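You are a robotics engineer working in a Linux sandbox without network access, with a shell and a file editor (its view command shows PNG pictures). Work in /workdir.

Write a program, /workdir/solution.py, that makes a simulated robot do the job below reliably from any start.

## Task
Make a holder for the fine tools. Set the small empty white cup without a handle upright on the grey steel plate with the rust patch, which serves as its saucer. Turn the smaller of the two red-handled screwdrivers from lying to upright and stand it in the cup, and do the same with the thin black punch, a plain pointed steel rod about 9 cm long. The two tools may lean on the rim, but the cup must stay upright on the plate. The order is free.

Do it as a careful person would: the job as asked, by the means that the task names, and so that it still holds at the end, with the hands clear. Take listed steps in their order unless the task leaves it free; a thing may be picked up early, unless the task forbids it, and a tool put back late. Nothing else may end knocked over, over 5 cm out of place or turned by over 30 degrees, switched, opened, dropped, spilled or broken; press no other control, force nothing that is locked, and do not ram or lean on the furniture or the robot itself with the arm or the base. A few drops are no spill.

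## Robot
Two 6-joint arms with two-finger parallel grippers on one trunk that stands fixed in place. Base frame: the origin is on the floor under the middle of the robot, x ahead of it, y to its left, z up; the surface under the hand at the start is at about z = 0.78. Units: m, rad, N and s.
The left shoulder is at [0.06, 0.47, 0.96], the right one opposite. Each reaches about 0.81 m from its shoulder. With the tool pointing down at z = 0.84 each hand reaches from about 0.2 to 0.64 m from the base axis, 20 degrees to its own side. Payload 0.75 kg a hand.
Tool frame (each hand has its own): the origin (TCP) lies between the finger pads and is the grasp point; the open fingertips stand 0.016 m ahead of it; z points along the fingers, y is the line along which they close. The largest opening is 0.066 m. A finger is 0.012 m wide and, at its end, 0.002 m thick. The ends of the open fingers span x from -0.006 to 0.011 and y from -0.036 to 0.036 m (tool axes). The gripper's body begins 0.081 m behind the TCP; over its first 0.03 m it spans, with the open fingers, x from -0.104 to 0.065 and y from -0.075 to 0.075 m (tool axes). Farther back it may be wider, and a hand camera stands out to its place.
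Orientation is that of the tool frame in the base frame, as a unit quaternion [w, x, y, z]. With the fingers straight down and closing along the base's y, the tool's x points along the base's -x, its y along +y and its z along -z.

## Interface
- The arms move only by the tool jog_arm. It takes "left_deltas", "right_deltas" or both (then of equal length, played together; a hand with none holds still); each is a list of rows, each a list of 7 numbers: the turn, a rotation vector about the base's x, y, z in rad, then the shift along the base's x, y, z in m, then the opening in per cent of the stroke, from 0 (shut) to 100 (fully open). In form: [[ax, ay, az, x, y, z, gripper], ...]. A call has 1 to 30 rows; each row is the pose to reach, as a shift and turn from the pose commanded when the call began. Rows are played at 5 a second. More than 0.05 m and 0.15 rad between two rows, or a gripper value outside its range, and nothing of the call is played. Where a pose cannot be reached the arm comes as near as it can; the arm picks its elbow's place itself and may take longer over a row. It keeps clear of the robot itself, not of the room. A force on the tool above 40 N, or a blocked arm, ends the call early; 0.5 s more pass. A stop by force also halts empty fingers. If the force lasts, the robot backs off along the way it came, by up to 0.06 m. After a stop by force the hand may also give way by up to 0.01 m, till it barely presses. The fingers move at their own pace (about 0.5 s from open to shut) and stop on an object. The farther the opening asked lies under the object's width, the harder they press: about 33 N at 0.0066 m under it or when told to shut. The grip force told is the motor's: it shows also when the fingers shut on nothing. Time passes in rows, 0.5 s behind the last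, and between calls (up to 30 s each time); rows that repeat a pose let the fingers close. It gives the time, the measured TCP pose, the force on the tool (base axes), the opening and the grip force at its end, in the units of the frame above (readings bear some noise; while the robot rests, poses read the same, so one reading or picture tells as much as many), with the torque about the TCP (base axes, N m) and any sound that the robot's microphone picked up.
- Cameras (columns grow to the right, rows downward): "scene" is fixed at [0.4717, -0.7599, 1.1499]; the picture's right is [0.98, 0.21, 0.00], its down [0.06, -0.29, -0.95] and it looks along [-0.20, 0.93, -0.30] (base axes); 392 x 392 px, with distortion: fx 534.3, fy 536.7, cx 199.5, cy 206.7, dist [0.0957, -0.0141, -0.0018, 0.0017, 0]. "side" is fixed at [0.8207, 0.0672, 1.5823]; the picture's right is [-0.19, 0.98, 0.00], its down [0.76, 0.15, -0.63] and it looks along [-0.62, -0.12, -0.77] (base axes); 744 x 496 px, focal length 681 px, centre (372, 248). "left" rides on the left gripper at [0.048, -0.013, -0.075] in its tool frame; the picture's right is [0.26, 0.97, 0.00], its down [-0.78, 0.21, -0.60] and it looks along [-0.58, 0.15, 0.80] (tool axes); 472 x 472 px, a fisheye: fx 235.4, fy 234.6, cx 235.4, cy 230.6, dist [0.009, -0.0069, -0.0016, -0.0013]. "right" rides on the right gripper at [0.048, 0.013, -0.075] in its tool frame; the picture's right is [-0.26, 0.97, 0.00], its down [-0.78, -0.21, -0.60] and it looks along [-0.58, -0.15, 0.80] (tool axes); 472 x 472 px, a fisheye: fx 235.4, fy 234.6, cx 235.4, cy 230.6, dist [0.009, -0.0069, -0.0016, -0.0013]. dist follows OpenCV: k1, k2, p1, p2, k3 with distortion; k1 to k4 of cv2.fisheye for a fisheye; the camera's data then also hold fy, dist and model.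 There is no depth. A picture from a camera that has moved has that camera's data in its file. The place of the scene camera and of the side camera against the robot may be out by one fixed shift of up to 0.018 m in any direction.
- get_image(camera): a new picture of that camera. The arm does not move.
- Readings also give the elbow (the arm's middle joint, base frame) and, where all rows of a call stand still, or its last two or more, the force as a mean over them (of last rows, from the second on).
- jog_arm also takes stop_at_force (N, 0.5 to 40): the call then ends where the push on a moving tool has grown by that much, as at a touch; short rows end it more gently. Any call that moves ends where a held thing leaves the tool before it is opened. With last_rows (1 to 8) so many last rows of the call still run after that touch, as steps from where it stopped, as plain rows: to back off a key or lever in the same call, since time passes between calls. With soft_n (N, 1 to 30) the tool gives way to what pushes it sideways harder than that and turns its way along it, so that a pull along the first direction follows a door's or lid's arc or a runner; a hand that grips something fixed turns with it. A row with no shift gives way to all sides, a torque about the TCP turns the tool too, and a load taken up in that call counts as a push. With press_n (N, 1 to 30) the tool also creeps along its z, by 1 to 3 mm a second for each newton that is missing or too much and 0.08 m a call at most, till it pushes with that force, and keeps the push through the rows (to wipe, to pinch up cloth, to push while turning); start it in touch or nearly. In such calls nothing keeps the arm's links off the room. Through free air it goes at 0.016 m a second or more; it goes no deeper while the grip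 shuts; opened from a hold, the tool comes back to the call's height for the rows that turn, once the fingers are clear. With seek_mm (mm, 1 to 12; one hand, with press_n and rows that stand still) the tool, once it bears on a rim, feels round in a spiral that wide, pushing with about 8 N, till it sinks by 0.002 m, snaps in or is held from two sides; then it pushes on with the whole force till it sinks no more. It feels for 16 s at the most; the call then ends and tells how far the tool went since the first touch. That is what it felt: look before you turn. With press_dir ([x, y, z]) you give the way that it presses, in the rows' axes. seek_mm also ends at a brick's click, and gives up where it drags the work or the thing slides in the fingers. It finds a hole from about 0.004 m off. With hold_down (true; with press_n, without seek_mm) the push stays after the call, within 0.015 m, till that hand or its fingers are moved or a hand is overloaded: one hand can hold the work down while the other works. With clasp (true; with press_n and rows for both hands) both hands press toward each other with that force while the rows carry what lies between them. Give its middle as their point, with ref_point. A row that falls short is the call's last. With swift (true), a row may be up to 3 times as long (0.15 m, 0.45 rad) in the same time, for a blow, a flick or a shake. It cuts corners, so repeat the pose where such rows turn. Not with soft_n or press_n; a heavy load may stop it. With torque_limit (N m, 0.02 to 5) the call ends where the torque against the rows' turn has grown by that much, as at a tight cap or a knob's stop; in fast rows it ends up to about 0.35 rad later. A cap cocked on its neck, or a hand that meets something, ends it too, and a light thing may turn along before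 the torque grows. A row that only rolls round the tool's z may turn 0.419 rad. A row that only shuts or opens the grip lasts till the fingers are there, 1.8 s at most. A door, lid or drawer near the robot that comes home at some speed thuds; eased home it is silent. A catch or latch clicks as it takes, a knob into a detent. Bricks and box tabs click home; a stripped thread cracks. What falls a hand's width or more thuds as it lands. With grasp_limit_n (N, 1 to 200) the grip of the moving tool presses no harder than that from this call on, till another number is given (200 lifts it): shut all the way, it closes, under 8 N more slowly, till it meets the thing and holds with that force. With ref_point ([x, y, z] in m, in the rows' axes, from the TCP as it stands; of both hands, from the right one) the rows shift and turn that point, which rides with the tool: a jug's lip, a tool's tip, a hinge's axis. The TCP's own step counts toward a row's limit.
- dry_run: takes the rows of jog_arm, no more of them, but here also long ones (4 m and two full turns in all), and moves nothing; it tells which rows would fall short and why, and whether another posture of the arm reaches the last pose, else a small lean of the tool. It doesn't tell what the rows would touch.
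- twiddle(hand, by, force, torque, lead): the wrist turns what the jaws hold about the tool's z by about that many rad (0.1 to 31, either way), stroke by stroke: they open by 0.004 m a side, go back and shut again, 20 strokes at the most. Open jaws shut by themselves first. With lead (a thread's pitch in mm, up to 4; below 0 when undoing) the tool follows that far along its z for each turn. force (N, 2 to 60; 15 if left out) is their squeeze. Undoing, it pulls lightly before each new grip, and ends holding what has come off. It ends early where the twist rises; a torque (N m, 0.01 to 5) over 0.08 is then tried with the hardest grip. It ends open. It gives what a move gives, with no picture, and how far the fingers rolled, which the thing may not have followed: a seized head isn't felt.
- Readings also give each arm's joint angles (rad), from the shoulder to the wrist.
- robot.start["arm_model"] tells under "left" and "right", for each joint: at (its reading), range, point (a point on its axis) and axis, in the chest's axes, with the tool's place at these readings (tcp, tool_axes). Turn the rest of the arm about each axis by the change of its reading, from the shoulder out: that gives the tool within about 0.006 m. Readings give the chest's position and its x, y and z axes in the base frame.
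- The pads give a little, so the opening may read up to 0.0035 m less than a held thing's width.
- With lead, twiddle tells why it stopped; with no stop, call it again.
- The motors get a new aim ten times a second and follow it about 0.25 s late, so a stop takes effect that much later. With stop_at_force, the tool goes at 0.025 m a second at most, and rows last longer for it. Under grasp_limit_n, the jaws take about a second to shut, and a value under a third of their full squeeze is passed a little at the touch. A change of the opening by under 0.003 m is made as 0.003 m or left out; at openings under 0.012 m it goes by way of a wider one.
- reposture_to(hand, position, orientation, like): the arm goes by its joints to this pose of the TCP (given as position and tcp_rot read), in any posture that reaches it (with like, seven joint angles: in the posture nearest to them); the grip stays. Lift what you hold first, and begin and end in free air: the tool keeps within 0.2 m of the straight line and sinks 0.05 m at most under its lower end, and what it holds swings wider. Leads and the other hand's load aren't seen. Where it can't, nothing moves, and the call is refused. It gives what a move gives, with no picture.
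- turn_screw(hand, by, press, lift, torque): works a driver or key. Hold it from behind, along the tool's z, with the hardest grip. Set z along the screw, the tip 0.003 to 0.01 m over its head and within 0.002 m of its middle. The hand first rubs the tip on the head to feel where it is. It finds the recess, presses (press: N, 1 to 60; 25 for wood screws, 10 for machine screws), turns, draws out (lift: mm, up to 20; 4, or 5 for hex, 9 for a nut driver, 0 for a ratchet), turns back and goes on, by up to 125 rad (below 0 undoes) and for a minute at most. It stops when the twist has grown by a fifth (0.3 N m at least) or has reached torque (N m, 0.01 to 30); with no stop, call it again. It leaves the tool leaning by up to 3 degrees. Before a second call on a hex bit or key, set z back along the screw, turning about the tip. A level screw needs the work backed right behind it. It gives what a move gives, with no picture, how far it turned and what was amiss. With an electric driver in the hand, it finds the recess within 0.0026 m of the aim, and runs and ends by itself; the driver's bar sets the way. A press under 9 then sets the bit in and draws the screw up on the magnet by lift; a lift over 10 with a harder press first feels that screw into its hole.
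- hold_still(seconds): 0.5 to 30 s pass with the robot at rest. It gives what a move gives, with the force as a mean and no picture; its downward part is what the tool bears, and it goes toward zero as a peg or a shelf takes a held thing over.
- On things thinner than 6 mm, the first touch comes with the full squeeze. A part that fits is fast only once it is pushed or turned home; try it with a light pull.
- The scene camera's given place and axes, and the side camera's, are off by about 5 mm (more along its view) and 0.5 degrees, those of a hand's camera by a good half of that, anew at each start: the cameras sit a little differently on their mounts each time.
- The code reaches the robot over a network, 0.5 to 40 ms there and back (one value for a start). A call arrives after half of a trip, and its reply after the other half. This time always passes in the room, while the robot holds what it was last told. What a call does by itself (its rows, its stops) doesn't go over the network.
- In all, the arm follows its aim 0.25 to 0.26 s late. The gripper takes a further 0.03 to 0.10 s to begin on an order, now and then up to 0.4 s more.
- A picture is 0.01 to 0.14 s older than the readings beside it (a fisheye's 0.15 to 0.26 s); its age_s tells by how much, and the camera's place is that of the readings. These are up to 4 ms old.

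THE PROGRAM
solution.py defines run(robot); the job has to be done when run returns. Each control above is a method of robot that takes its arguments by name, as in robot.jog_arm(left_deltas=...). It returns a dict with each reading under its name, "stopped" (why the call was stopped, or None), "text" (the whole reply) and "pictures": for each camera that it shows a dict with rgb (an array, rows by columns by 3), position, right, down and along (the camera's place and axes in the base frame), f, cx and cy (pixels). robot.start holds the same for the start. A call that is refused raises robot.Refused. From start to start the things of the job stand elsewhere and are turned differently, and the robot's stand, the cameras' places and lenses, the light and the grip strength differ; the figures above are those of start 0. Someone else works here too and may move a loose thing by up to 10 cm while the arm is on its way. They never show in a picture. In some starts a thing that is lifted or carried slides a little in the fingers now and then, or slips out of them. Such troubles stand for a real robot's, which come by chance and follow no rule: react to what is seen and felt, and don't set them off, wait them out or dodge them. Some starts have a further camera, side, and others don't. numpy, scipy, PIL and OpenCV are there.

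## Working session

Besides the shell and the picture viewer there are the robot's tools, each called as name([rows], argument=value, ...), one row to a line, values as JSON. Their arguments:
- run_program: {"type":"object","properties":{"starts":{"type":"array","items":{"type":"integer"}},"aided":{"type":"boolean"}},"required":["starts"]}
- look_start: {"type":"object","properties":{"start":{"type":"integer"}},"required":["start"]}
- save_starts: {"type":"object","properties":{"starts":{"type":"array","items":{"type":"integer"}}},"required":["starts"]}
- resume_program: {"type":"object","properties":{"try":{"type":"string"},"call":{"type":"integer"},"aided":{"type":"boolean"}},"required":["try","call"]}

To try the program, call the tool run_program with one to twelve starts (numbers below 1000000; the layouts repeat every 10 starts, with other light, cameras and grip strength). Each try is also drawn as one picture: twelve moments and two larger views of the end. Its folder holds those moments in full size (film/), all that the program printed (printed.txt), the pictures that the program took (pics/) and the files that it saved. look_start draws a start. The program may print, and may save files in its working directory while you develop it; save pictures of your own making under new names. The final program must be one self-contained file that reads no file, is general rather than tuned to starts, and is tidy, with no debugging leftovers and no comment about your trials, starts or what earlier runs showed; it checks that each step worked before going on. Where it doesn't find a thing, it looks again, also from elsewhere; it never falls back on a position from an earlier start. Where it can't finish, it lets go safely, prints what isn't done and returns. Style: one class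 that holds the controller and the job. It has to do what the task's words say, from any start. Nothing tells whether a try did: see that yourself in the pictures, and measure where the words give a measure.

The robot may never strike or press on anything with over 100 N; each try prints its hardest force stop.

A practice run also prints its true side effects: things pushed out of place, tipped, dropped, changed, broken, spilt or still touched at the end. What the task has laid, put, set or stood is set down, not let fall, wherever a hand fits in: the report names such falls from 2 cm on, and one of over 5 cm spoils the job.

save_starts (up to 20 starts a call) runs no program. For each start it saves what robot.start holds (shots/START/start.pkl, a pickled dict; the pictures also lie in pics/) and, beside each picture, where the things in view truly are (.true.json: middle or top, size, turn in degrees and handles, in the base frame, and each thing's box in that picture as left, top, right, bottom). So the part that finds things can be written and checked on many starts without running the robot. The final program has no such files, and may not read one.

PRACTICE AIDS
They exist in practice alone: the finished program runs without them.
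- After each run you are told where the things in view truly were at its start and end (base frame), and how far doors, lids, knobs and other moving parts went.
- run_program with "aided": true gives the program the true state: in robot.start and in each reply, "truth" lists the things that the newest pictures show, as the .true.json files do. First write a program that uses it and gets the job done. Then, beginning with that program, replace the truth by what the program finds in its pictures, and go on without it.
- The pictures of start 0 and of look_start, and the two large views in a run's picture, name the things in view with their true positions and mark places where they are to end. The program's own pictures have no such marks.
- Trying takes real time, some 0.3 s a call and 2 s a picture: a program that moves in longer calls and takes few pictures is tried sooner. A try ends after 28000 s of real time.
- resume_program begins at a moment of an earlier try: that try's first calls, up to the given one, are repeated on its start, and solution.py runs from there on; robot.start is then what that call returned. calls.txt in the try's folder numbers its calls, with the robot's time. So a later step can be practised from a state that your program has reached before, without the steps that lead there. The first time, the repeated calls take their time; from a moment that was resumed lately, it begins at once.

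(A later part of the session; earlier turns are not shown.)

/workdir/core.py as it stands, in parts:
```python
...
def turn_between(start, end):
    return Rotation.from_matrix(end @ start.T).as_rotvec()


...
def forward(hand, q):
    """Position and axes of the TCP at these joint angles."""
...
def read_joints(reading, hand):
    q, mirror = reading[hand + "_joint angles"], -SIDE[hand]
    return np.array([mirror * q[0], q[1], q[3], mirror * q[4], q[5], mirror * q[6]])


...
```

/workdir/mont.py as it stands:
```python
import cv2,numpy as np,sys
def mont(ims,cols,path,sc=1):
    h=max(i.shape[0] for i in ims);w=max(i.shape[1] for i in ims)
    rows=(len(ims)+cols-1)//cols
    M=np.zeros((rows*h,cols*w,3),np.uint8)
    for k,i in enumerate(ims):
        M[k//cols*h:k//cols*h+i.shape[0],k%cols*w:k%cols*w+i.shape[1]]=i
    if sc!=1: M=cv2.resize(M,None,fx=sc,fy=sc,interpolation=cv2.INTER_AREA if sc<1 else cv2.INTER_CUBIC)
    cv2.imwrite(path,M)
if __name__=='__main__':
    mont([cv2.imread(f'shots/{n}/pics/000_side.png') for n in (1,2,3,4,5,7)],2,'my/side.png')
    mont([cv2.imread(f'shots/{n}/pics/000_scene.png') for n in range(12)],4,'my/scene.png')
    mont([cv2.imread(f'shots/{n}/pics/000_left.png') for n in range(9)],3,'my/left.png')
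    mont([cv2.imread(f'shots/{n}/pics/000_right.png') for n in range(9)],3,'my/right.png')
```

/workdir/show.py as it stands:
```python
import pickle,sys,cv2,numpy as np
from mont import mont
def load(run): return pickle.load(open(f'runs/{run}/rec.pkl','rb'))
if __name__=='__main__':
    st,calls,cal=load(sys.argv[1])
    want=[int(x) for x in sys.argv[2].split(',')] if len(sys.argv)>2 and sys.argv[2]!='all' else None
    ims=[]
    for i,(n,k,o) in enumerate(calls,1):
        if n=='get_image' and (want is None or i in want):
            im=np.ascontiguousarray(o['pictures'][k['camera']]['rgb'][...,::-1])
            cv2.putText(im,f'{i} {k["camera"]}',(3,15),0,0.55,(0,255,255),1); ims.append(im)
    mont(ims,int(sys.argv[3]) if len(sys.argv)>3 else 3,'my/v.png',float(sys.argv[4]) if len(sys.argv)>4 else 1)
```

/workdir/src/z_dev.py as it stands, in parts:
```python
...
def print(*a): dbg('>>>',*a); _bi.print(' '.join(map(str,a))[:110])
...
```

```bash
cd /workdir && sed -n '/ inspect /,$p' runs/007_start12/dbg.txt | grep -vE "find_standing|find_plate|find_cup|update cup|update plate|look \(" | sed -E 's/ +/ /g' | cut -c1-175 | sed -n '12,130p'
```

```text
35 travel right [ 0.511 -0.094 0.851] err [-0.8 1.4 4.4] [ 0.3 -0.1 0.2] F [-19.8, -16.2, -0.6] t 67.1
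36 move right [ 0.511 -0.094 0.851] err [1.9 1.7 2.3] [ 0.6 -0.6 0. ] F [5.1, 5.8, 4.9] t 68.0
37 move right [ 0.511 -0.094 0.851] err [0.7 0.5 1.8] [ 0.3 -0.1 -0.2] F [-5.7, -4.4, 1.5] t 68.9
 find_held_cup [] (0.92, [[0.5116, -0.0929, 0.8016], [0.5113, -0.0916, 0.8716]])
38 update_held cup 0.0022 mid [ 0.5115 -0.0923 0.8366] truth [0.515, -0.092, 0.836] d [ 3.5 0.3 -0.6]
39 move right [ 0.51 -0.092 0.837] err [-0. -1.3 2.5] [ 0.1 -0.1 -0.3] F [5.8, 4.2, 9.2] t 71.6
40 grip ('right', 0.066) 0.0655 0.1
43 travel right [ 0.517 -0.102 0.948] err [-1.1 1.2 -0.7] [0.3 0.4 0.1] F [23.2, 19.8, 2.2] t 79.5
44 inspect ['punch', 'screwdriver']
45 travel right [ 0.318 -0.022 0.847] err [0.3 1.8 6.4] [ 1.3 -0.1 0.1] F [1.0, 0.2, 6.0] t 86.5
 find_lying_tool ['punch', 0.15] (0.94, [[0.3161, -0.0321, 0.7835], [0.3423, 0.0499, 0.7835]])
46 update punch 0.005 truth [0.332, 0.008, 0.783]
48 move right [ 0.318 -0.027 0.813] err [-0.3 2.1 1.8] [ 0.2 0. -0.2] F [1.5, 3.0, 6.3] t 90.5
 find_lying_tool ['punch', 0.15] (0.96, [[0.316, -0.0336, 0.7835], [0.3422, 0.0483, 0.7835]])
49 update punch 0.0015 truth [0.332, 0.008, 0.783]
50 move right [ 0.318 -0.029 0.813] err [-1.5 0.2 -2.7] [-0.1 -0. -0.2] F [9.1, 17.4, -5.3] t 92.7
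51 move right [ 0.318 -0.029 0.813] err [-0.2 -0.8 -2.3] [-0.1 0. 0.4] F [-1.9, -0.3, -9.7] t 93.6
52 move right [ 0.318 -0.029 0.813] err [ 0.2 -0.3 -0.5] [-0.1 0.1 0.2] F [-1.3, -0.1, -9.7] t 94.6
52 approach punch ('right', 1, 10) 3.1855
53 move right [ 0.318 -0.029 0.803] err [ 1.5 -0.2 4.6] [ 0.4 -0.4 -0.1] F [2.4, 2.9, 5.4] t 95.7
54 move right [ 0.318 -0.029 0.803] err [ 1.7 -0.3 1. ] [ 0.2 -0.2 -0.3] F [-9.2, -15.8, 2.9] t 96.6
55 move right [ 0.318 -0.029 0.803] err [ 1.6 -0. 1. ] [ 0.1 -0.3 -0. ] F [-7.2, -10.8, 2.9] t 97.6
56 move right [ 0.318 -0.029 0.795] err [ 0.1 -0.2 2. ] [ 0.1 0.1 -0.2] F [2.9, 2.8, 10.4] t 99.1
57 touch_down right [ 0.318 -0.029 0.797] err [-0. 0. 1.4] [ 0. 0.2 -0.1] F [0.5, -0.8, -5.0] t 100.0
58 grip ('right', 0.0) 0.0054 29.5
 find_lying_tool ['punch', 0.15] (0.96, [[0.3163, -0.0317, 0.7835], [0.3436, 0.0498, 0.7835]])
59 update punch 0.002 truth [0.332, 0.008, 0.784]
 !! 60 jog_arm ['stopped in row 6 (right hand): the held thing left the tool; the commanded pose is now the measured one']
>>> stand_tool: the right arm stopped in row 6 (right hand): the held thing left the tool; the commanded pose is now the measured one
61 grip ('right', 0.021) 0.0209 0.1
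63 travel right [ 0.505 -0.105 0.949] err [0.7 2.4 5.3] [ 0.1 1.7 -0.2] F [-22.5, -21.8, -6.7] t 112.7
64 inspect ['screwdriver']
65 travel right [ 0.27 -0.4 1.1 ] err [-1. -0.2 12.6] [-0.6 -0.8 -0.8] F [11.7, 5.8, 6.9] t 118.2
66 travel left [0.412 0.225 0.847] err [ 0.4 0.2 -7. ] [ 0.2 -0.2 0.2] F [3.0, -1.2, 6.4] t 124.2
 find_lying_tool ['screwdriver', 0.15] (0.93, [[0.4111, 0.2218, 0.786], [0.4642, 0.2919, 0.786]])
67 update screwdriver 0.0009 truth [0.439, 0.256, 0.786]
69 move left [0.413 0.225 0.813] err [-0.1 -1.3 -1.1] [-0.1 -0. 0.1] F [3.2, -3.0, 5.9] t 127.7
 find_lying_tool ['screwdriver', 0.15] (0.95, [[0.4101, 0.2209, 0.786], [0.4641, 0.2904, 0.786]])
70 update screwdriver 0.0015 truth [0.439, 0.256, 0.786]
70 approach screwdriver ('left', 1, 20) 6.4387
71 move left [0.412 0.224 0.803] err [ 0.3 0.4 -0.4] [ 0.2 -0.2 -0.2] F [1.7, -0.7, 5.0] t 129.8
72 move left [0.412 0.224 0.795] err [-0.9 1. 1.4] [ 0.5 0.3 -0. ] F [-8.0, 6.3, 9.4] t 131.1
73 move left [0.412 0.224 0.793] err [-0.7 1. 3.8] [ 0.4 0.2 -0.1] F [-7.7, 4.7, 13.3] t 132.3
74 touch_down left [0.412 0.224 0.797] err [-1.7 1.6 -0.3] [ 0.5 0.5 -0. ] F [0.9, -2.0, -5.3] t 133.2
75 grip ('left', 0.0) 0.0104 30.2
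 find_lying_tool ['screwdriver', 0.15] (0.95, [[0.4097, 0.2232, 0.786], [0.463, 0.2933, 0.786]])
76 update screwdriver 0.0031 truth [0.438, 0.258, 0.786]
 !! 77 jog_arm ['stopped in row 7 (left hand): the held thing left the tool; the commanded pose is now the measured one']
>>> stand_tool: the left arm stopped in row 7 (left hand): the held thing left the tool; the commanded pose is now the measured one
78 grip ('left', 0.026000000000000002) 0.0259 0.1
80 travel left [0.27 0.4 1.1 ] err [ 0.3 -1.5 8.9] [ 0.8 -0.7 0.1] F [10.5, -4.9, 5.2] t 146.9
81 travel right [ 0.518 -0.103 0.948] err [ 6.1 -0.7 8.3] [-0.8 0.7 -0.3] F [-10.5, -8.2, -0.2] t 151.1
83 travel right [ 0.468 -0.114 1.038] err [4.2 2.4 8. ] [0.1 1.1 0.2] F [21.2, 19.5, 8.3] t 155.1
84 inspect ['screwdriver']
85 travel right [ 0.27 -0.4 1.1 ] err [ 1.3 1.7 10. ] [-0.6 -1. -0.6] F [10.7, 5.8, 6.8] t 160.2
86 travel left [0.455 0.268 0.909] err [1.9 5.3 0.8] [0.6 0.6 0.7] F [4.0, -1.4, 6.3] t 163.7
 find_lying_tool ['screwdriver', 0.15] (0.93, [[0.4039, 0.2202, 0.786], [0.457, 0.2904, 0.786]])
87 update screwdriver 0.0336 truth [0.432, 0.254, 0.786]
88 travel left [0.433 0.27 0.953] err [2.6 1.1 0.8] [ 0.2 -0.1 0.5] F [15.6, -7.2, -0.7] t 166.6
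 find_lying_tool ['screwdriver', 0.15] (0.93, [[0.4038, 0.2203, 0.786], [0.4571, 0.2903, 0.786]])
89 update screwdriver 0.0002 truth [0.432, 0.254, 0.786]
90 travel left [0.406 0.223 0.847] err [-0.9 1. 1. ] [-1.6 0.5 -0.5] F [2.9, -2.4, 6.3] t 173.7
 find_lying_tool ['screwdriver', 0.15] (0.93, [[0.4051, 0.2206, 0.786], [0.4582, 0.2908, 0.786]])
91 update screwdriver 0.0013 truth [0.432, 0.254, 0.786]
93 move left [0.407 0.223 0.813] err [0.6 0.4 1.4] [-0.7 -0.1 0. ] F [-4.9, 5.4, 4.2] t 177.6
 find_lying_tool ['screwdriver', 0.15] (0.94, [[0.4043, 0.2196, 0.786], [0.4576, 0.2896, 0.786]])
94 update screwdriver 0.0013 truth [0.432, 0.254, 0.786]
95 move left [0.406 0.222 0.813] err [ 0.4 0.7 -0.3] [-0.2 0. -0.3] F [-5.6, 6.5, 3.0] t 179.6
95 approach screwdriver ('left', 1, 20) 6.3996
96 move left [0.406 0.222 0.803] err [-0. -0.7 0.3] [-0.1 -0. 0. ] F [-2.6, 3.1, 5.8] t 181.0
97 move left [0.406 0.222 0.795] err [ 0.5 -0.5 1.6] [-0. -0.1 -0. ] F [-5.0, 5.0, 8.3] t 182.3
98 move left [0.406 0.222 0.793] err [ 0.6 -0.6 3.9] [ 0.1 -0.4 -0.3] F [8.3, -10.0, 14.8] t 183.4
99 touch_down left [0.406 0.222 0.797] err [ 0.3 -0.5 -0.4] [ 0.1 -0.2 -0.5] F [1.6, -2.7, -4.2] t 184.3
100 grip ('left', 0.0) 0.0104 30.2
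 find_lying_tool ['screwdriver', 0.15] (0.95, [[0.4056, 0.22, 0.786], [0.4592, 0.2898, 0.786]])
101 update screwdriver 0.0015 truth [0.433, 0.254, 0.786]
 !! 102 jog_arm ['stopped in row 7 (left hand): the held thing left the tool; the commanded pose is now the measured one']
>>> stand_tool: the left arm stopped in row 7 (left hand): the held thing left the tool; the commanded pose is now the measured one
103 grip ('left', 0.026000000000000002) 0.0259 0.0
105 travel left [0.27 0.4 1.1 ] err [ 0.2 -3.1 4.7] [ 1.1 -0. 0.3] F [8.0, -4.1, 1.5] t 198.4
106 travel right [ 0.516 -0.103 0.948] err [ 9. -1.1 11.7] [-0.9 0.8 -0.3] F [-19.4, -16.4, -2.9] t 202.6
108 travel right [ 0.465 -0.102 1.039] err [7.9 5.4 7. ] [0.8 1.3 0.3] F [-0.2, -0.1, -9.1] t 207.1
109 inspect ['screwdriver']
110 travel right [ 0.27 -0.4 1.1 ] err [2.5 1.5 7.4] [-1.2 -0.4 -0.8] F [10.8, 5.1, 7.2] t 212.3
111 travel left [0.45 0.266 0.907] err [2.8 4.9 0.5] [1.1 0.3 0.8] F [3.0, -0.6, 6.3] t 215.9
 find_lying_tool ['screwdriver', 0.15] (0.9, [[0.4048, 0.2139, 0.786], [0.4564, 0.2852, 0.786]])
112 update screwdriver 0.0327 truth [0.432, 0.248, 0.786]
113 travel left [0.43 0.264 0.953] err [ 0.5 -0.8 -4.7] [0.3 0.9 0.4] F [5.1, -3.1, 4.0] t 218.8
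 find_lying_tool ['screwdriver', 0.15] (0.93, [[0.4043, 0.213, 0.786], [0.4557, 0.2843, 0.786]])
114 update screwdriver 0.0011 truth [0.432, 0.248, 0.786]
116 travel left [0.406 0.216 0.847] err [-0. 2. 4.1] [-1.9 0. -0.7] F [2.6, -2.3, 7.2] t 227.3
 find_lying_tool ['screwdriver', 0.15] (0.94, [[0.4048, 0.2135, 0.786], [0.4562, 0.2848, 0.786]])
117 update screwdriver 0.0007 truth [0.432, 0.248, 0.786]
119 move left [0.407 0.216 0.813] err [0.1 1.3 1.9] [-0.6 0.3 0. ] F [-9.6, 10.2, 4.2] t 231.3
 find_lying_tool ['screwdriver', 0.15] (0.93, [[0.4047, 0.2128, 0.786], [0.4559, 0.2844, 0.786]])
120 update screwdriver 0.0007 truth [0.432, 0.248, 0.786]
121 move left [0.407 0.216 0.813] err [0.8 0.3 1.1] [-0.4 -0.2 -0.1] F [-10.3, 11.7, 1.7] t 233.5
121 approach screwdriver ('left', 1, 20) 6.4043
122 move left [0.407 0.216 0.803] err [ 1.3 -1.3 1.4] [-0.2 -0.1 -0.2] F [-8.0, 7.4, 4.4] t 234.8
123 move left [0.407 0.216 0.803] err [-0.6 0.3 -1.6] [ 0.1 -0.2 0.3] F [-3.4, 4.1, 2.5] t 235.8
124 move left [0.407 0.216 0.795] err [-0.7 -0.6 1.8] [ 0.1 -0. -0.2] F [1.6, -5.1, 9.2] t 237.1
125 move left [0.407 0.216 0.793] err [-0.4 -0.7 4.3] [ 0. -0.1 -0.3] F [0.6, -3.4, 13.3] t 238.2
126 touch_down left [0.407 0.216 0.797] err [-0.5 -0.7 0.1] [ 0.1 -0. -0.2] F [-1.6, 2.3, -6.5] t 239.1
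127 grip ('left', 0.0) 0.0104 29.8
 find_lying_tool ['screwdriver', 0.15] (0.93, [[0.4053, 0.2128, 0.786], [0.4562, 0.2846, 0.786]])
128 update screwdriver 0.0006 truth [0.433, 0.248, 0.786]
 find_held_tool ['screwdriver'] (0.85, [[-0.0066, 0.0002, 0.01], [0.0761, -0.0004, 0.0401]])
130 update_held screwdriver 0.0 mid [0.4308 0.2485 0.82 ] truth [0.433, 0.248, 0.82] d [ 2.2 -0.5 -0. ]
 !! 131 jog_arm ['left hand out of reach, approached as far as the arm can: row 22 (row 22: the arm is stretched; short by 0.009 m and 0.052 rad)']
>>> stand_tool: the left arm fell short
134 travel left [0.441 0.07 0.828] err [-2.1 0.3 1.7] [ 1. -0.2 0.1] F [2.9, -3.3, 4.6] t 260.3
135 move left [0.441 0.07 0.798] err [-0.5 0.4 0.9] [ 0.5 -0.2 0.1] F [1.2, -1.6, 6.3] t 262.4
136 grip ('left', 0.026000000000000002) 0.0256 0.1
139 travel left [0.27 0.4 1.1 ] err [-4.3 -2.3 6.5] [-2. -1.7 -0.4] F [10.1, -4.7, 7.3] t 272.2
140 travel right [ 0.517 -0.102 0.948] err [ 8.9 0.5 12.4] [-1. 0.5 -0.3] F [-20.4, -17.1, -4.1] t 276.4
142 travel right [ 0.466 -0.102 1.038] err [8.1 5.7 6.1] [1.2 1.8 0.4] F [1.3, -0.8, -8.8] t 281.2
143 inspect ['screwdriver']
144 travel right [0.438 0.02 0.876] err [ 1.3 6. 10. ] [-1.1 0.9 0.2] F [-10.1, -13.1, 1.1] t 285.9
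 find_lying_tool ['screwdriver', 0.15] (0.93, [[0.4409, 0.0724, 0.786], [0.4181, -0.0126, 0.786]])
```

```bash
cd /workdir && cat > show2.py <<'E'
import sys,cv2,numpy as np
from show import load
from mont import mont
# usage: show2.py cols scale run:ids run:ids ...
ims=[]
for a in sys.argv[3:]:
    run,ids=a.split(':'); st,calls,cal=load(run)
    for i in map(int,ids.split(',')):
        n,k,o=calls[i-1]
        im=np.ascontiguousarray(o['pictures'][k['camera']]['rgb'][...,::-1])
        cv2.putText(im,f'{run[-7:]} {i} {k["camera"]}',(3,465),0,0.6,(0,255,255),1); ims.append(im)
mont(ims,int(sys.argv[1]),'my/v.png',float(sys.argv[2]))
E
python3 show2.py 4 0.8 007_start8:82,84,88,90 007_start11:82,84,90,92 007_start12:164,166 007_start6:30,33
```

```text
(no output)
```

View /workdir/my/v.png

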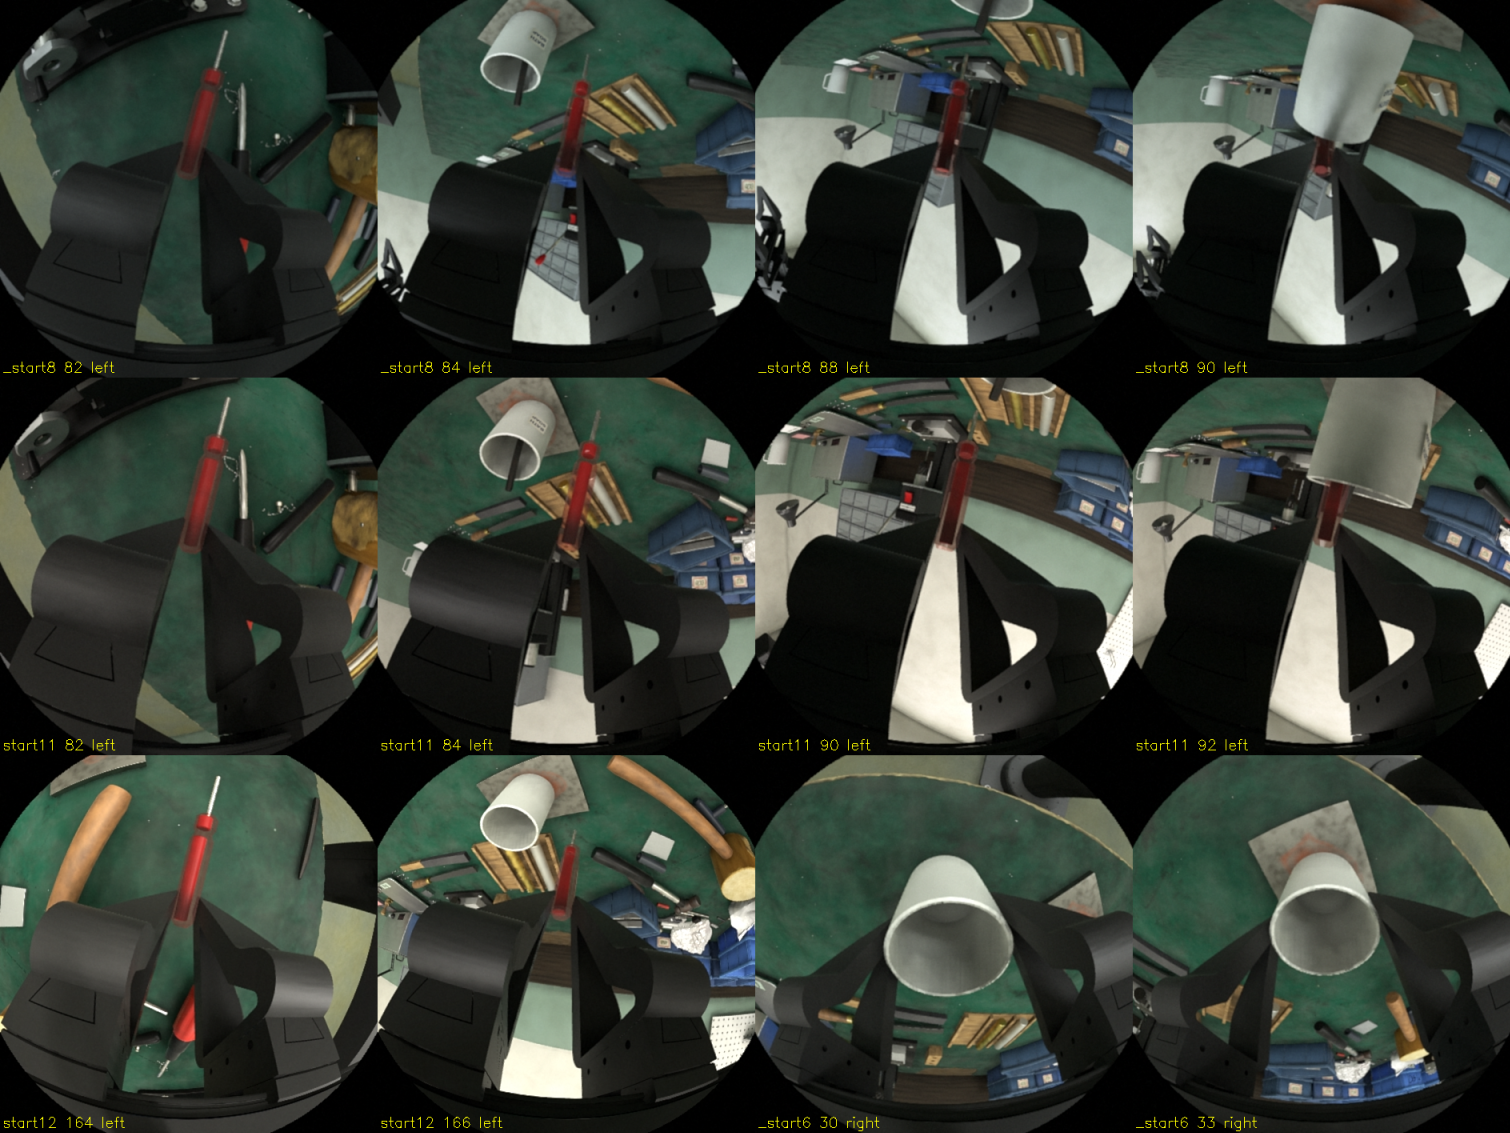

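```bash
cd /workdir && sed -n '/^144 travel/,$p' runs/007_start12/dbg.txt | grep -vE "find_standing|find_plate|find_cup|update cup|update plate|look \(|find_lying" | sed -E 's/ +/ /g' | cut -c1-200 | grep -E "^(16[0-9]|17[0-4]|18[0-4]|21[0-9]|22[0-9]| !!|>>>)"
```

```text
160 touch_down left [0.44 0.069 0.797] err [-1.2 0.9 0.1] [ 0.3 0.3 -0.1] F [4.4, -3.3, -6.2] t 312.2
161 grip ('left', 0.0) 0.0104 30.4
162 update screwdriver 0.0021 truth [0.431, 0.03, 0.786]
164 update_held screwdriver 0.0 mid [0.4277 0.0299 0.8169] truth [0.43, 0.032, 0.817] d [2.3 2.1 0.1]
165 travel left [ 0.505 -0.028 0.949] err [-1. -0.9 -0.8] [-0.2 0.7 -0.8] F [-19.9, 27.2, -6.3] t 323.4
166 update_held screwdriver 0.0 mid [ 0.4903 -0.0237 0.9072] truth [0.52, -0.035, 0.896] d [ 29.7 -11.3 -11.2]
 !! 167 jog_arm ['stopped in row 7 (left hand): the force on the tool passed its limit at 40 N (the readings are from after the stop); the commanded pose is now the measured one']
>>> stand_tool: the left arm stopped in row 7 (left hand): the force on the tool passed its limit at 40 N (the readings are from after the stop); the commanded pose is now the measured one
170 travel left [0.44 0.071 0.828] err [ 4.5 5.3 26.6] [ 0.6 -1.8 0.3] F [4.9, 0.0, 9.2] t 337.1
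171 move left [0.44 0.071 0.798] err [-2.2 4.3 6.2] [ 1.3 -0.3 -0.2] F [-0.6, 2.5, 8.4] t 340.2
172 grip ('left', 0.026000000000000002) 0.0256 0.0
180 travel right [0.436 0.025 0.881] err [ 7.3 8.5 11.9] [-0.9 0.6 -0.2] F [-8.4, -12.5, 1.4] t 363.5
181 update screwdriver 0.0074 truth [0.428, 0.032, 0.786]
 !! 182 jog_arm ['right hand out of reach, approached as far as the arm can: row 1 (row 1: the arm is stretched; short by 0.012 m and 0.0 rad)']
>>> stand_tool: the right arm fell short
183 travel right [ 0.518 -0.103 0.948] err [ -4.5 -3.2 -14.9] [-1.8 0.6 0.5] F [22.3, 18.8, 2.0] t 368.6
210 update_held screwdriver 0.0 mid [0.4227 0.0362 0.8122] truth [0.425, 0.038, 0.812] d [ 2.3 1.8 -0.2]
211 travel left [ 0.506 -0.027 0.949] err [ 0.2 0.9 -5.8] [-0. 0.5 -1.2] F [-16.8, 22.3, -2.0] t 422.0
212 update_held screwdriver 0.0 mid [ 0.4873 -0.0198 0.898 ] truth [0.49, -0.02, 0.9] d [ 2.7 -0.2 2. ]
 !! 213 jog_arm ['stopped in row 10 (left hand): the force on the tool passed its limit at 40 N (the readings are from after the stop); the commanded pose is now the measured one']
>>> stand_tool: the left arm stopped in row 10 (left hand): the force on the tool passed its limit at 40 N (the readings are from after the stop); the commanded pose is now the measured one
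216 travel left [0.442 0.077 0.828] err [ 0.4 -1.5 17.4] [ 0.4 -1.1 -0.5] F [3.1, -3.8, 5.6] t 437.0
217 move left [0.442 0.077 0.798] err [-1.5 3.3 6.5] [1. 0.3 0.1] F [-11.3, 9.0, 5.8] t 439.7
218 grip ('left', 0.026000000000000002) 0.0256 0.0
221 travel left [0.27 0.4 1.1 ] err [-2.2 -5.8 14.3] [-2.3 -2.4 -1.7] F [10.3, -4.7, 7.6] t 449.6
222 travel right [ 0.518 -0.103 0.948] err [-3.3 4.4 -9.6] [-0.7 1.3 0.5] F [3.1, 2.7, 5.6] t 453.7
224 travel right [ 0.485 -0.131 1.038] err [-1.7 -1.9 -9.4] [-1.1 0.9 0. ] F [16.2, 12.3, 1.8] t 458.2
225 inspect ['screwdriver']
226 travel right [ 0.27 -0.4 1.1 ] err [-3.2 -2.7 -1.7] [ 0.4 -1.6 -0. ] F [11.2, 4.2, 6.1] t 464.0
>>> Not done: the screwdriver is not in the cup.
```

```bash
cd /workdir
grep -vE "find_standing|find_plate|find_cup|update cup|update plate|look \(" runs/007_start14/dbg.txt | sed -n '/inspect \[.punch/,/>>>/p' | sed -E 's/ +/ /g' | cut -c1-150 | head -50
cat > t13.py <<'E'
import pickle,glob,numpy as np
from core import *
np.set_printoptions(precision=2,suppress=True,linewidth=200)
def J(hand,q):
    p,R=forward(hand,q); o=[]
    for d in 1e-5*np.eye(6):
        p2,R2=forward(hand,q+d); o.append(np.r_[p2-p,turn_between(R,R2)]/1e-5)
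    return np.array(o).T
for f in sorted(glob.glob('runs/007*/rec.pkl')):
    st,calls,cal=pickle.load(open(f,'rb')); T=[];FB=[]
    for i,(n,k,o) in enumerate(calls,1):
        if n!='jog_arm': continue
        h='left' if 'left_deltas' in k else 'right'
        q=read_joints(o,h); F=np.array(o[h+'_contact_force']); M=np.array(o[h+'_ft_torque'])
        T.append(J(h,q).T@np.r_[F,M]); FB.append((np.linalg.norm(F),q[2]))
        if 'reach' in o['text'] or 'force on the' in o['text']: print(f[5:16],i,q,F,len(k[h+'_deltas']))
    FB=np.array(FB)
    print(f[5:16],'tau90',np.percentile(np.abs(T),90,axis=0),'maxF,q3',FB[np.argsort(-FB[:,0])[:3]].ravel())
E
python3 t13.py
```

```text
43 inspect ['punch', 'screwdriver']
44 travel right [ 0.381 -0.053 0.846] err [ 2.6 -2.4 -0.5] [ 0.6 -0. 0.3] F [3.3, 1.5, 4.8] t 90.3
 find_lying_tool ['punch', 0.15] (0.91, [[0.3894, -0.0568, 0.7835], [0.3076, -0.0302, 0.7835]])
45 update punch 0.0013 truth [0.346, -0.046, 0.783]
47 move right [ 0.382 -0.054 0.812] err [-1.5 -1. -3. ] [-0.6 0.4 -0.4] F [-4.4, -7.3, 4.7] t 94.0
 find_lying_tool ['punch', 0.15] (0.85, [[0.2984, -0.0256, 0.7835], [0.3795, -0.0542, 0.7835]])
48 update punch 0.0962 truth [0.346, -0.046, 0.783]
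50 travel right [ 0.303 -0.027 0.847] err [ 0.1 -0.3 -0.3] [ 0.3 -0.8 -0.2] F [9.7, 19.9, -2.3] t 102.8
 find_lying_tool ['punch', 0.15] (0.87, [[0.3894, -0.0569, 0.7835], [0.3076, -0.0303, 0.7835]])
51 update punch 0.0962 truth [0.346, -0.046, 0.783]
52 travel right [ 0.382 -0.054 0.846] err [0.2 2. 3.7] [0.6 0.5 0.4] F [-13.6, -17.1, 0.3] t 110.0
 find_lying_tool ['punch', 0.15] (0.91, [[0.389, -0.0567, 0.7835], [0.3074, -0.0297, 0.7835]])
53 update punch 0.0006 truth [0.346, -0.046, 0.783]
55 move right [ 0.381 -0.054 0.812] err [ 1.3 -0.3 1.8] [0.1 0.4 0.2] F [2.9, 3.5, 5.5] t 113.7
 find_lying_tool ['punch', 0.15] (0.84, [[0.3027, -0.029, 0.7835], [0.3847, -0.0552, 0.7835]])
56 update punch 0.0906 truth [0.346, -0.046, 0.783]
58 travel right [ 0.308 -0.031 0.847] err [ 1. -0.3 -0.3] [ 0.3 -1.1 -0.1] F [5.5, 9.6, -4.9] t 122.3
 find_lying_tool ['punch', 0.15] (0.81, [[0.3877, -0.0565, 0.7835], [0.3059, -0.0298, 0.7835]])
59 update punch 0.0893 truth [0.346, -0.046, 0.783]
60 travel right [ 0.38 -0.054 0.846] err [-1.4 2.7 2.9] [0.3 0.5 0.2] F [-13.1, -15.5, 0.3] t 129.5
 find_lying_tool ['punch', 0.15] (0.89, [[0.3881, -0.0567, 0.7835], [0.3065, -0.0297, 0.7835]])
61 update punch 0.0005 truth [0.346, -0.046, 0.783]
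63 move right [ 0.381 -0.054 0.812] err [ 0.1 -0.2 1.7] [-0. 0.3 0.3] F [1.3, 3.7, 5.8] t 133.4
 find_lying_tool ['punch', 0.15] (0.83, [[0.3779, -0.0535, 0.7835], [0.2961, -0.0269, 0.7835]])
64 update punch 0.0107 truth [0.346, -0.046, 0.783]
>>> stand_tool: the punch did not stay in view
68 inspect ['punch', 'screwdriver']
69 travel right [ 0.373 -0.052 0.847] err [-1.1 -0.6 1.1] [-0.1 -0.2 -0.2] F [-1.8, -2.4, 4.4] t 144.3
 find_lying_tool ['punch', 0.15] (0.9, [[0.389, -0.057, 0.7835], [0.3072, -0.0304, 0.7835]])
70 update punch 0.0116 truth [0.346, -0.046, 0.783]
71 travel right [ 0.381 -0.055 0.846] err [-0.1 0.4 -3.3] [-0.2 0.2 0.1] F [15.1, 19.8, -3.1] t 146.8
 find_lying_tool ['punch', 0.15] (0.92, [[0.3885, -0.0568, 0.7835], [0.3069, -0.0298, 0.7835]])
72 update punch 0.0007 truth [0.346, -0.046, 0.783]
74 move right [ 0.381 -0.054 0.812] err [-0.1 2.2 3.6] [0.3 0.1 0.1] F [0.8, 1.6, 5.1] t 150.9
 find_lying_tool ['punch', 0.15] (0.83, [[0.3923, -0.0586, 0.7835], [0.3111, -0.0304, 0.7835]])
75 update punch 0.0042 truth [0.346, -0.046, 0.783]
76 move right [ 0.385 -0.056 0.812] err [ 0.1 -1.6 -1.3] [-0.1 -0.4 0.1] F [-4.0, -2.9, 3.4] t 153.0
77 move right [ 0.385 -0.056 0.812] err [0.9 0.4 1.9] [-0.1 0.1 -0.1] F [-7.4, -8.5, 2.1] t 154.0
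78 move right [ 0.385 -0.056 0.812] err [-0.1 -0.7 -2.2] [ 0.1 0.1 -0.2] F [-1.8, -1.7, 3.0] t 154.9
79 move right [ 0.385 -0.056 0.812] err [ 0.6 -0.6 -0. ] [-0.1 0.2 -0.2] F [-11.7, -15.3, 0.2] t 155.8
79 approach punch ('right', 1, 0) 1.8575
80 move right [ 0.385 -0.056 0.802] err [ 1.2 -0.8 1.5] [ 0.2 -0.2 -0.1] F [2.8, 3.2, 5.4] t 157.1
81 move right [ 0.385 -0.056 0.802] err [ 1.3 -0. -0.7] [-0.1 -0. -0.1] F [-12.5, -16.6, 2.2] t 158.0
82 move right [ 0.385 -0.056 0.794] err [ 0.1 -0.8 2.7] [ 0.2 -0.3 0. ] F [7.4, 7.7, 11.4] t 159.3
83 touch_down right [ 0.385 -0.056 0.796] err [ 0.1 -1.1 0.7] [ 0.2 -0.1 0.1] F [-6.1, -6.8, 0.9] t 160.2
84 grip ('right', 0.0) 0.0056 32.9
 find_lying_tool ['punch', 0.15] (0.95, [[0.3846, -0.0569, 0.7835], [0.3033, -0.0287, 0.7835]])
85 update punch 0.0079 truth [0.346, -0.047, 0.784]
 find_held_tool ['punch'] (0.84, [[0.0093, -0.0002, 0.0132], [0.0953, -0.0002, 0.0137]])
87 update_held punch 0.0 mid [ 0.3427 -0.045 0.8145] truth [0.345, -0.049, 0.815] d [ 2.3 -4. 0.5]
007_start11 tau90 [1.81 4.24 5.44 0.66 3.53 0.09] maxF,q3 [30.68  0.85 27.6   0.98 26.85  1.06]
007_start12 131 [-0.85  1.    0.26  0.13  1.32 -0.21] [-7.9 10.4 -0.1] 25
007_start12 167 [-0.84  0.88  0.51 -0.04  1.16 -0.19] [-0.2  0.2 -0.1] 23
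007_start12 182 [ 0.95  1.11  0.23 -0.08  1.51  0.28] [-4.4 -6.5  1.4] 21
007_start12 213 [-0.78  0.85  0.58 -0.26  1.1   0.03] [-20.7  20.7  -8.6] 30
007_start12 tau90 [1.01 4.72 6.29 0.44 4.36 0.07] maxF,q3 [34.29  0.69 32.04  0.76 30.58  1.03]
007_start13 tau90 [0.88 4.52 5.31 0.44 3.32 0.09] maxF,q3 [30.8   0.79 28.74  0.77 26.43  0.96]
007_start14 tau90 [0.94 4.44 6.07 0.56 4.03 0.09] maxF,q3 [32.97  0.75 28.3   0.97 26.38  1.16]
007_start6/ tau90 [0.91 3.57 4.47 0.47 3.3  0.09] maxF,q3 [30.14  1.01 27.54  1.01 26.3   0.97]
007_start7/ tau90 [1.02 4.27 5.16 0.51 3.23 0.08] maxF,q3 [28.52  0.76 25.69  0.97 24.83  0.96]
007_start8/ tau90 [1.44 4.38 6.12 0.58 3.98 0.07] maxF,q3 [30.91  0.94 29.6   0.82 29.49  1.08]
007_start9/ tau90 [1.18 4.02 5.13 0.64 3.32 0.08] maxF,q3 [25.11  0.97 24.61  0.84 24.6   0.97]
```

```bash
cd /workdir && grep -B3 "find_standing_tool \['punch'\]" runs/007_start6/dbg.txt | grep look | head -3;  grep -B3 "find_standing_tool \['punch'\]" runs/007_start12/dbg.txt | grep look | head -1; grep -B4 "find_standing_tool \['punch'\]" runs/007_start9/dbg.txt | grep look;  grep -B4 "find_standing_tool \['punch'\]" runs/007_start14/dbg.txt | grep look
```

```text
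62 look ('right',) ties 81 dz -0.6 op 0.0658
64 look ('right',) ties 80 dz -0.3 op 0.0659
71 look ('right',) ties 94 dz -2.2 op 0.0659
98 look ('right',) ties 118 dz -2.4 op 0.0659
99 look ('right',) ties 120 dz -1.2 op 0.0656
124 look ('right',) ties 138 dz -1.0 op 0.0656
```

```bash
cd /workdir && python3 show2.py 4 0.8 007_start14:45,48,75,85 007_start6:62 007_start12:64 007_start9:71,98 007_start14:99,124 007_start7:97 007_start11:98
```

```text
(no output)
```

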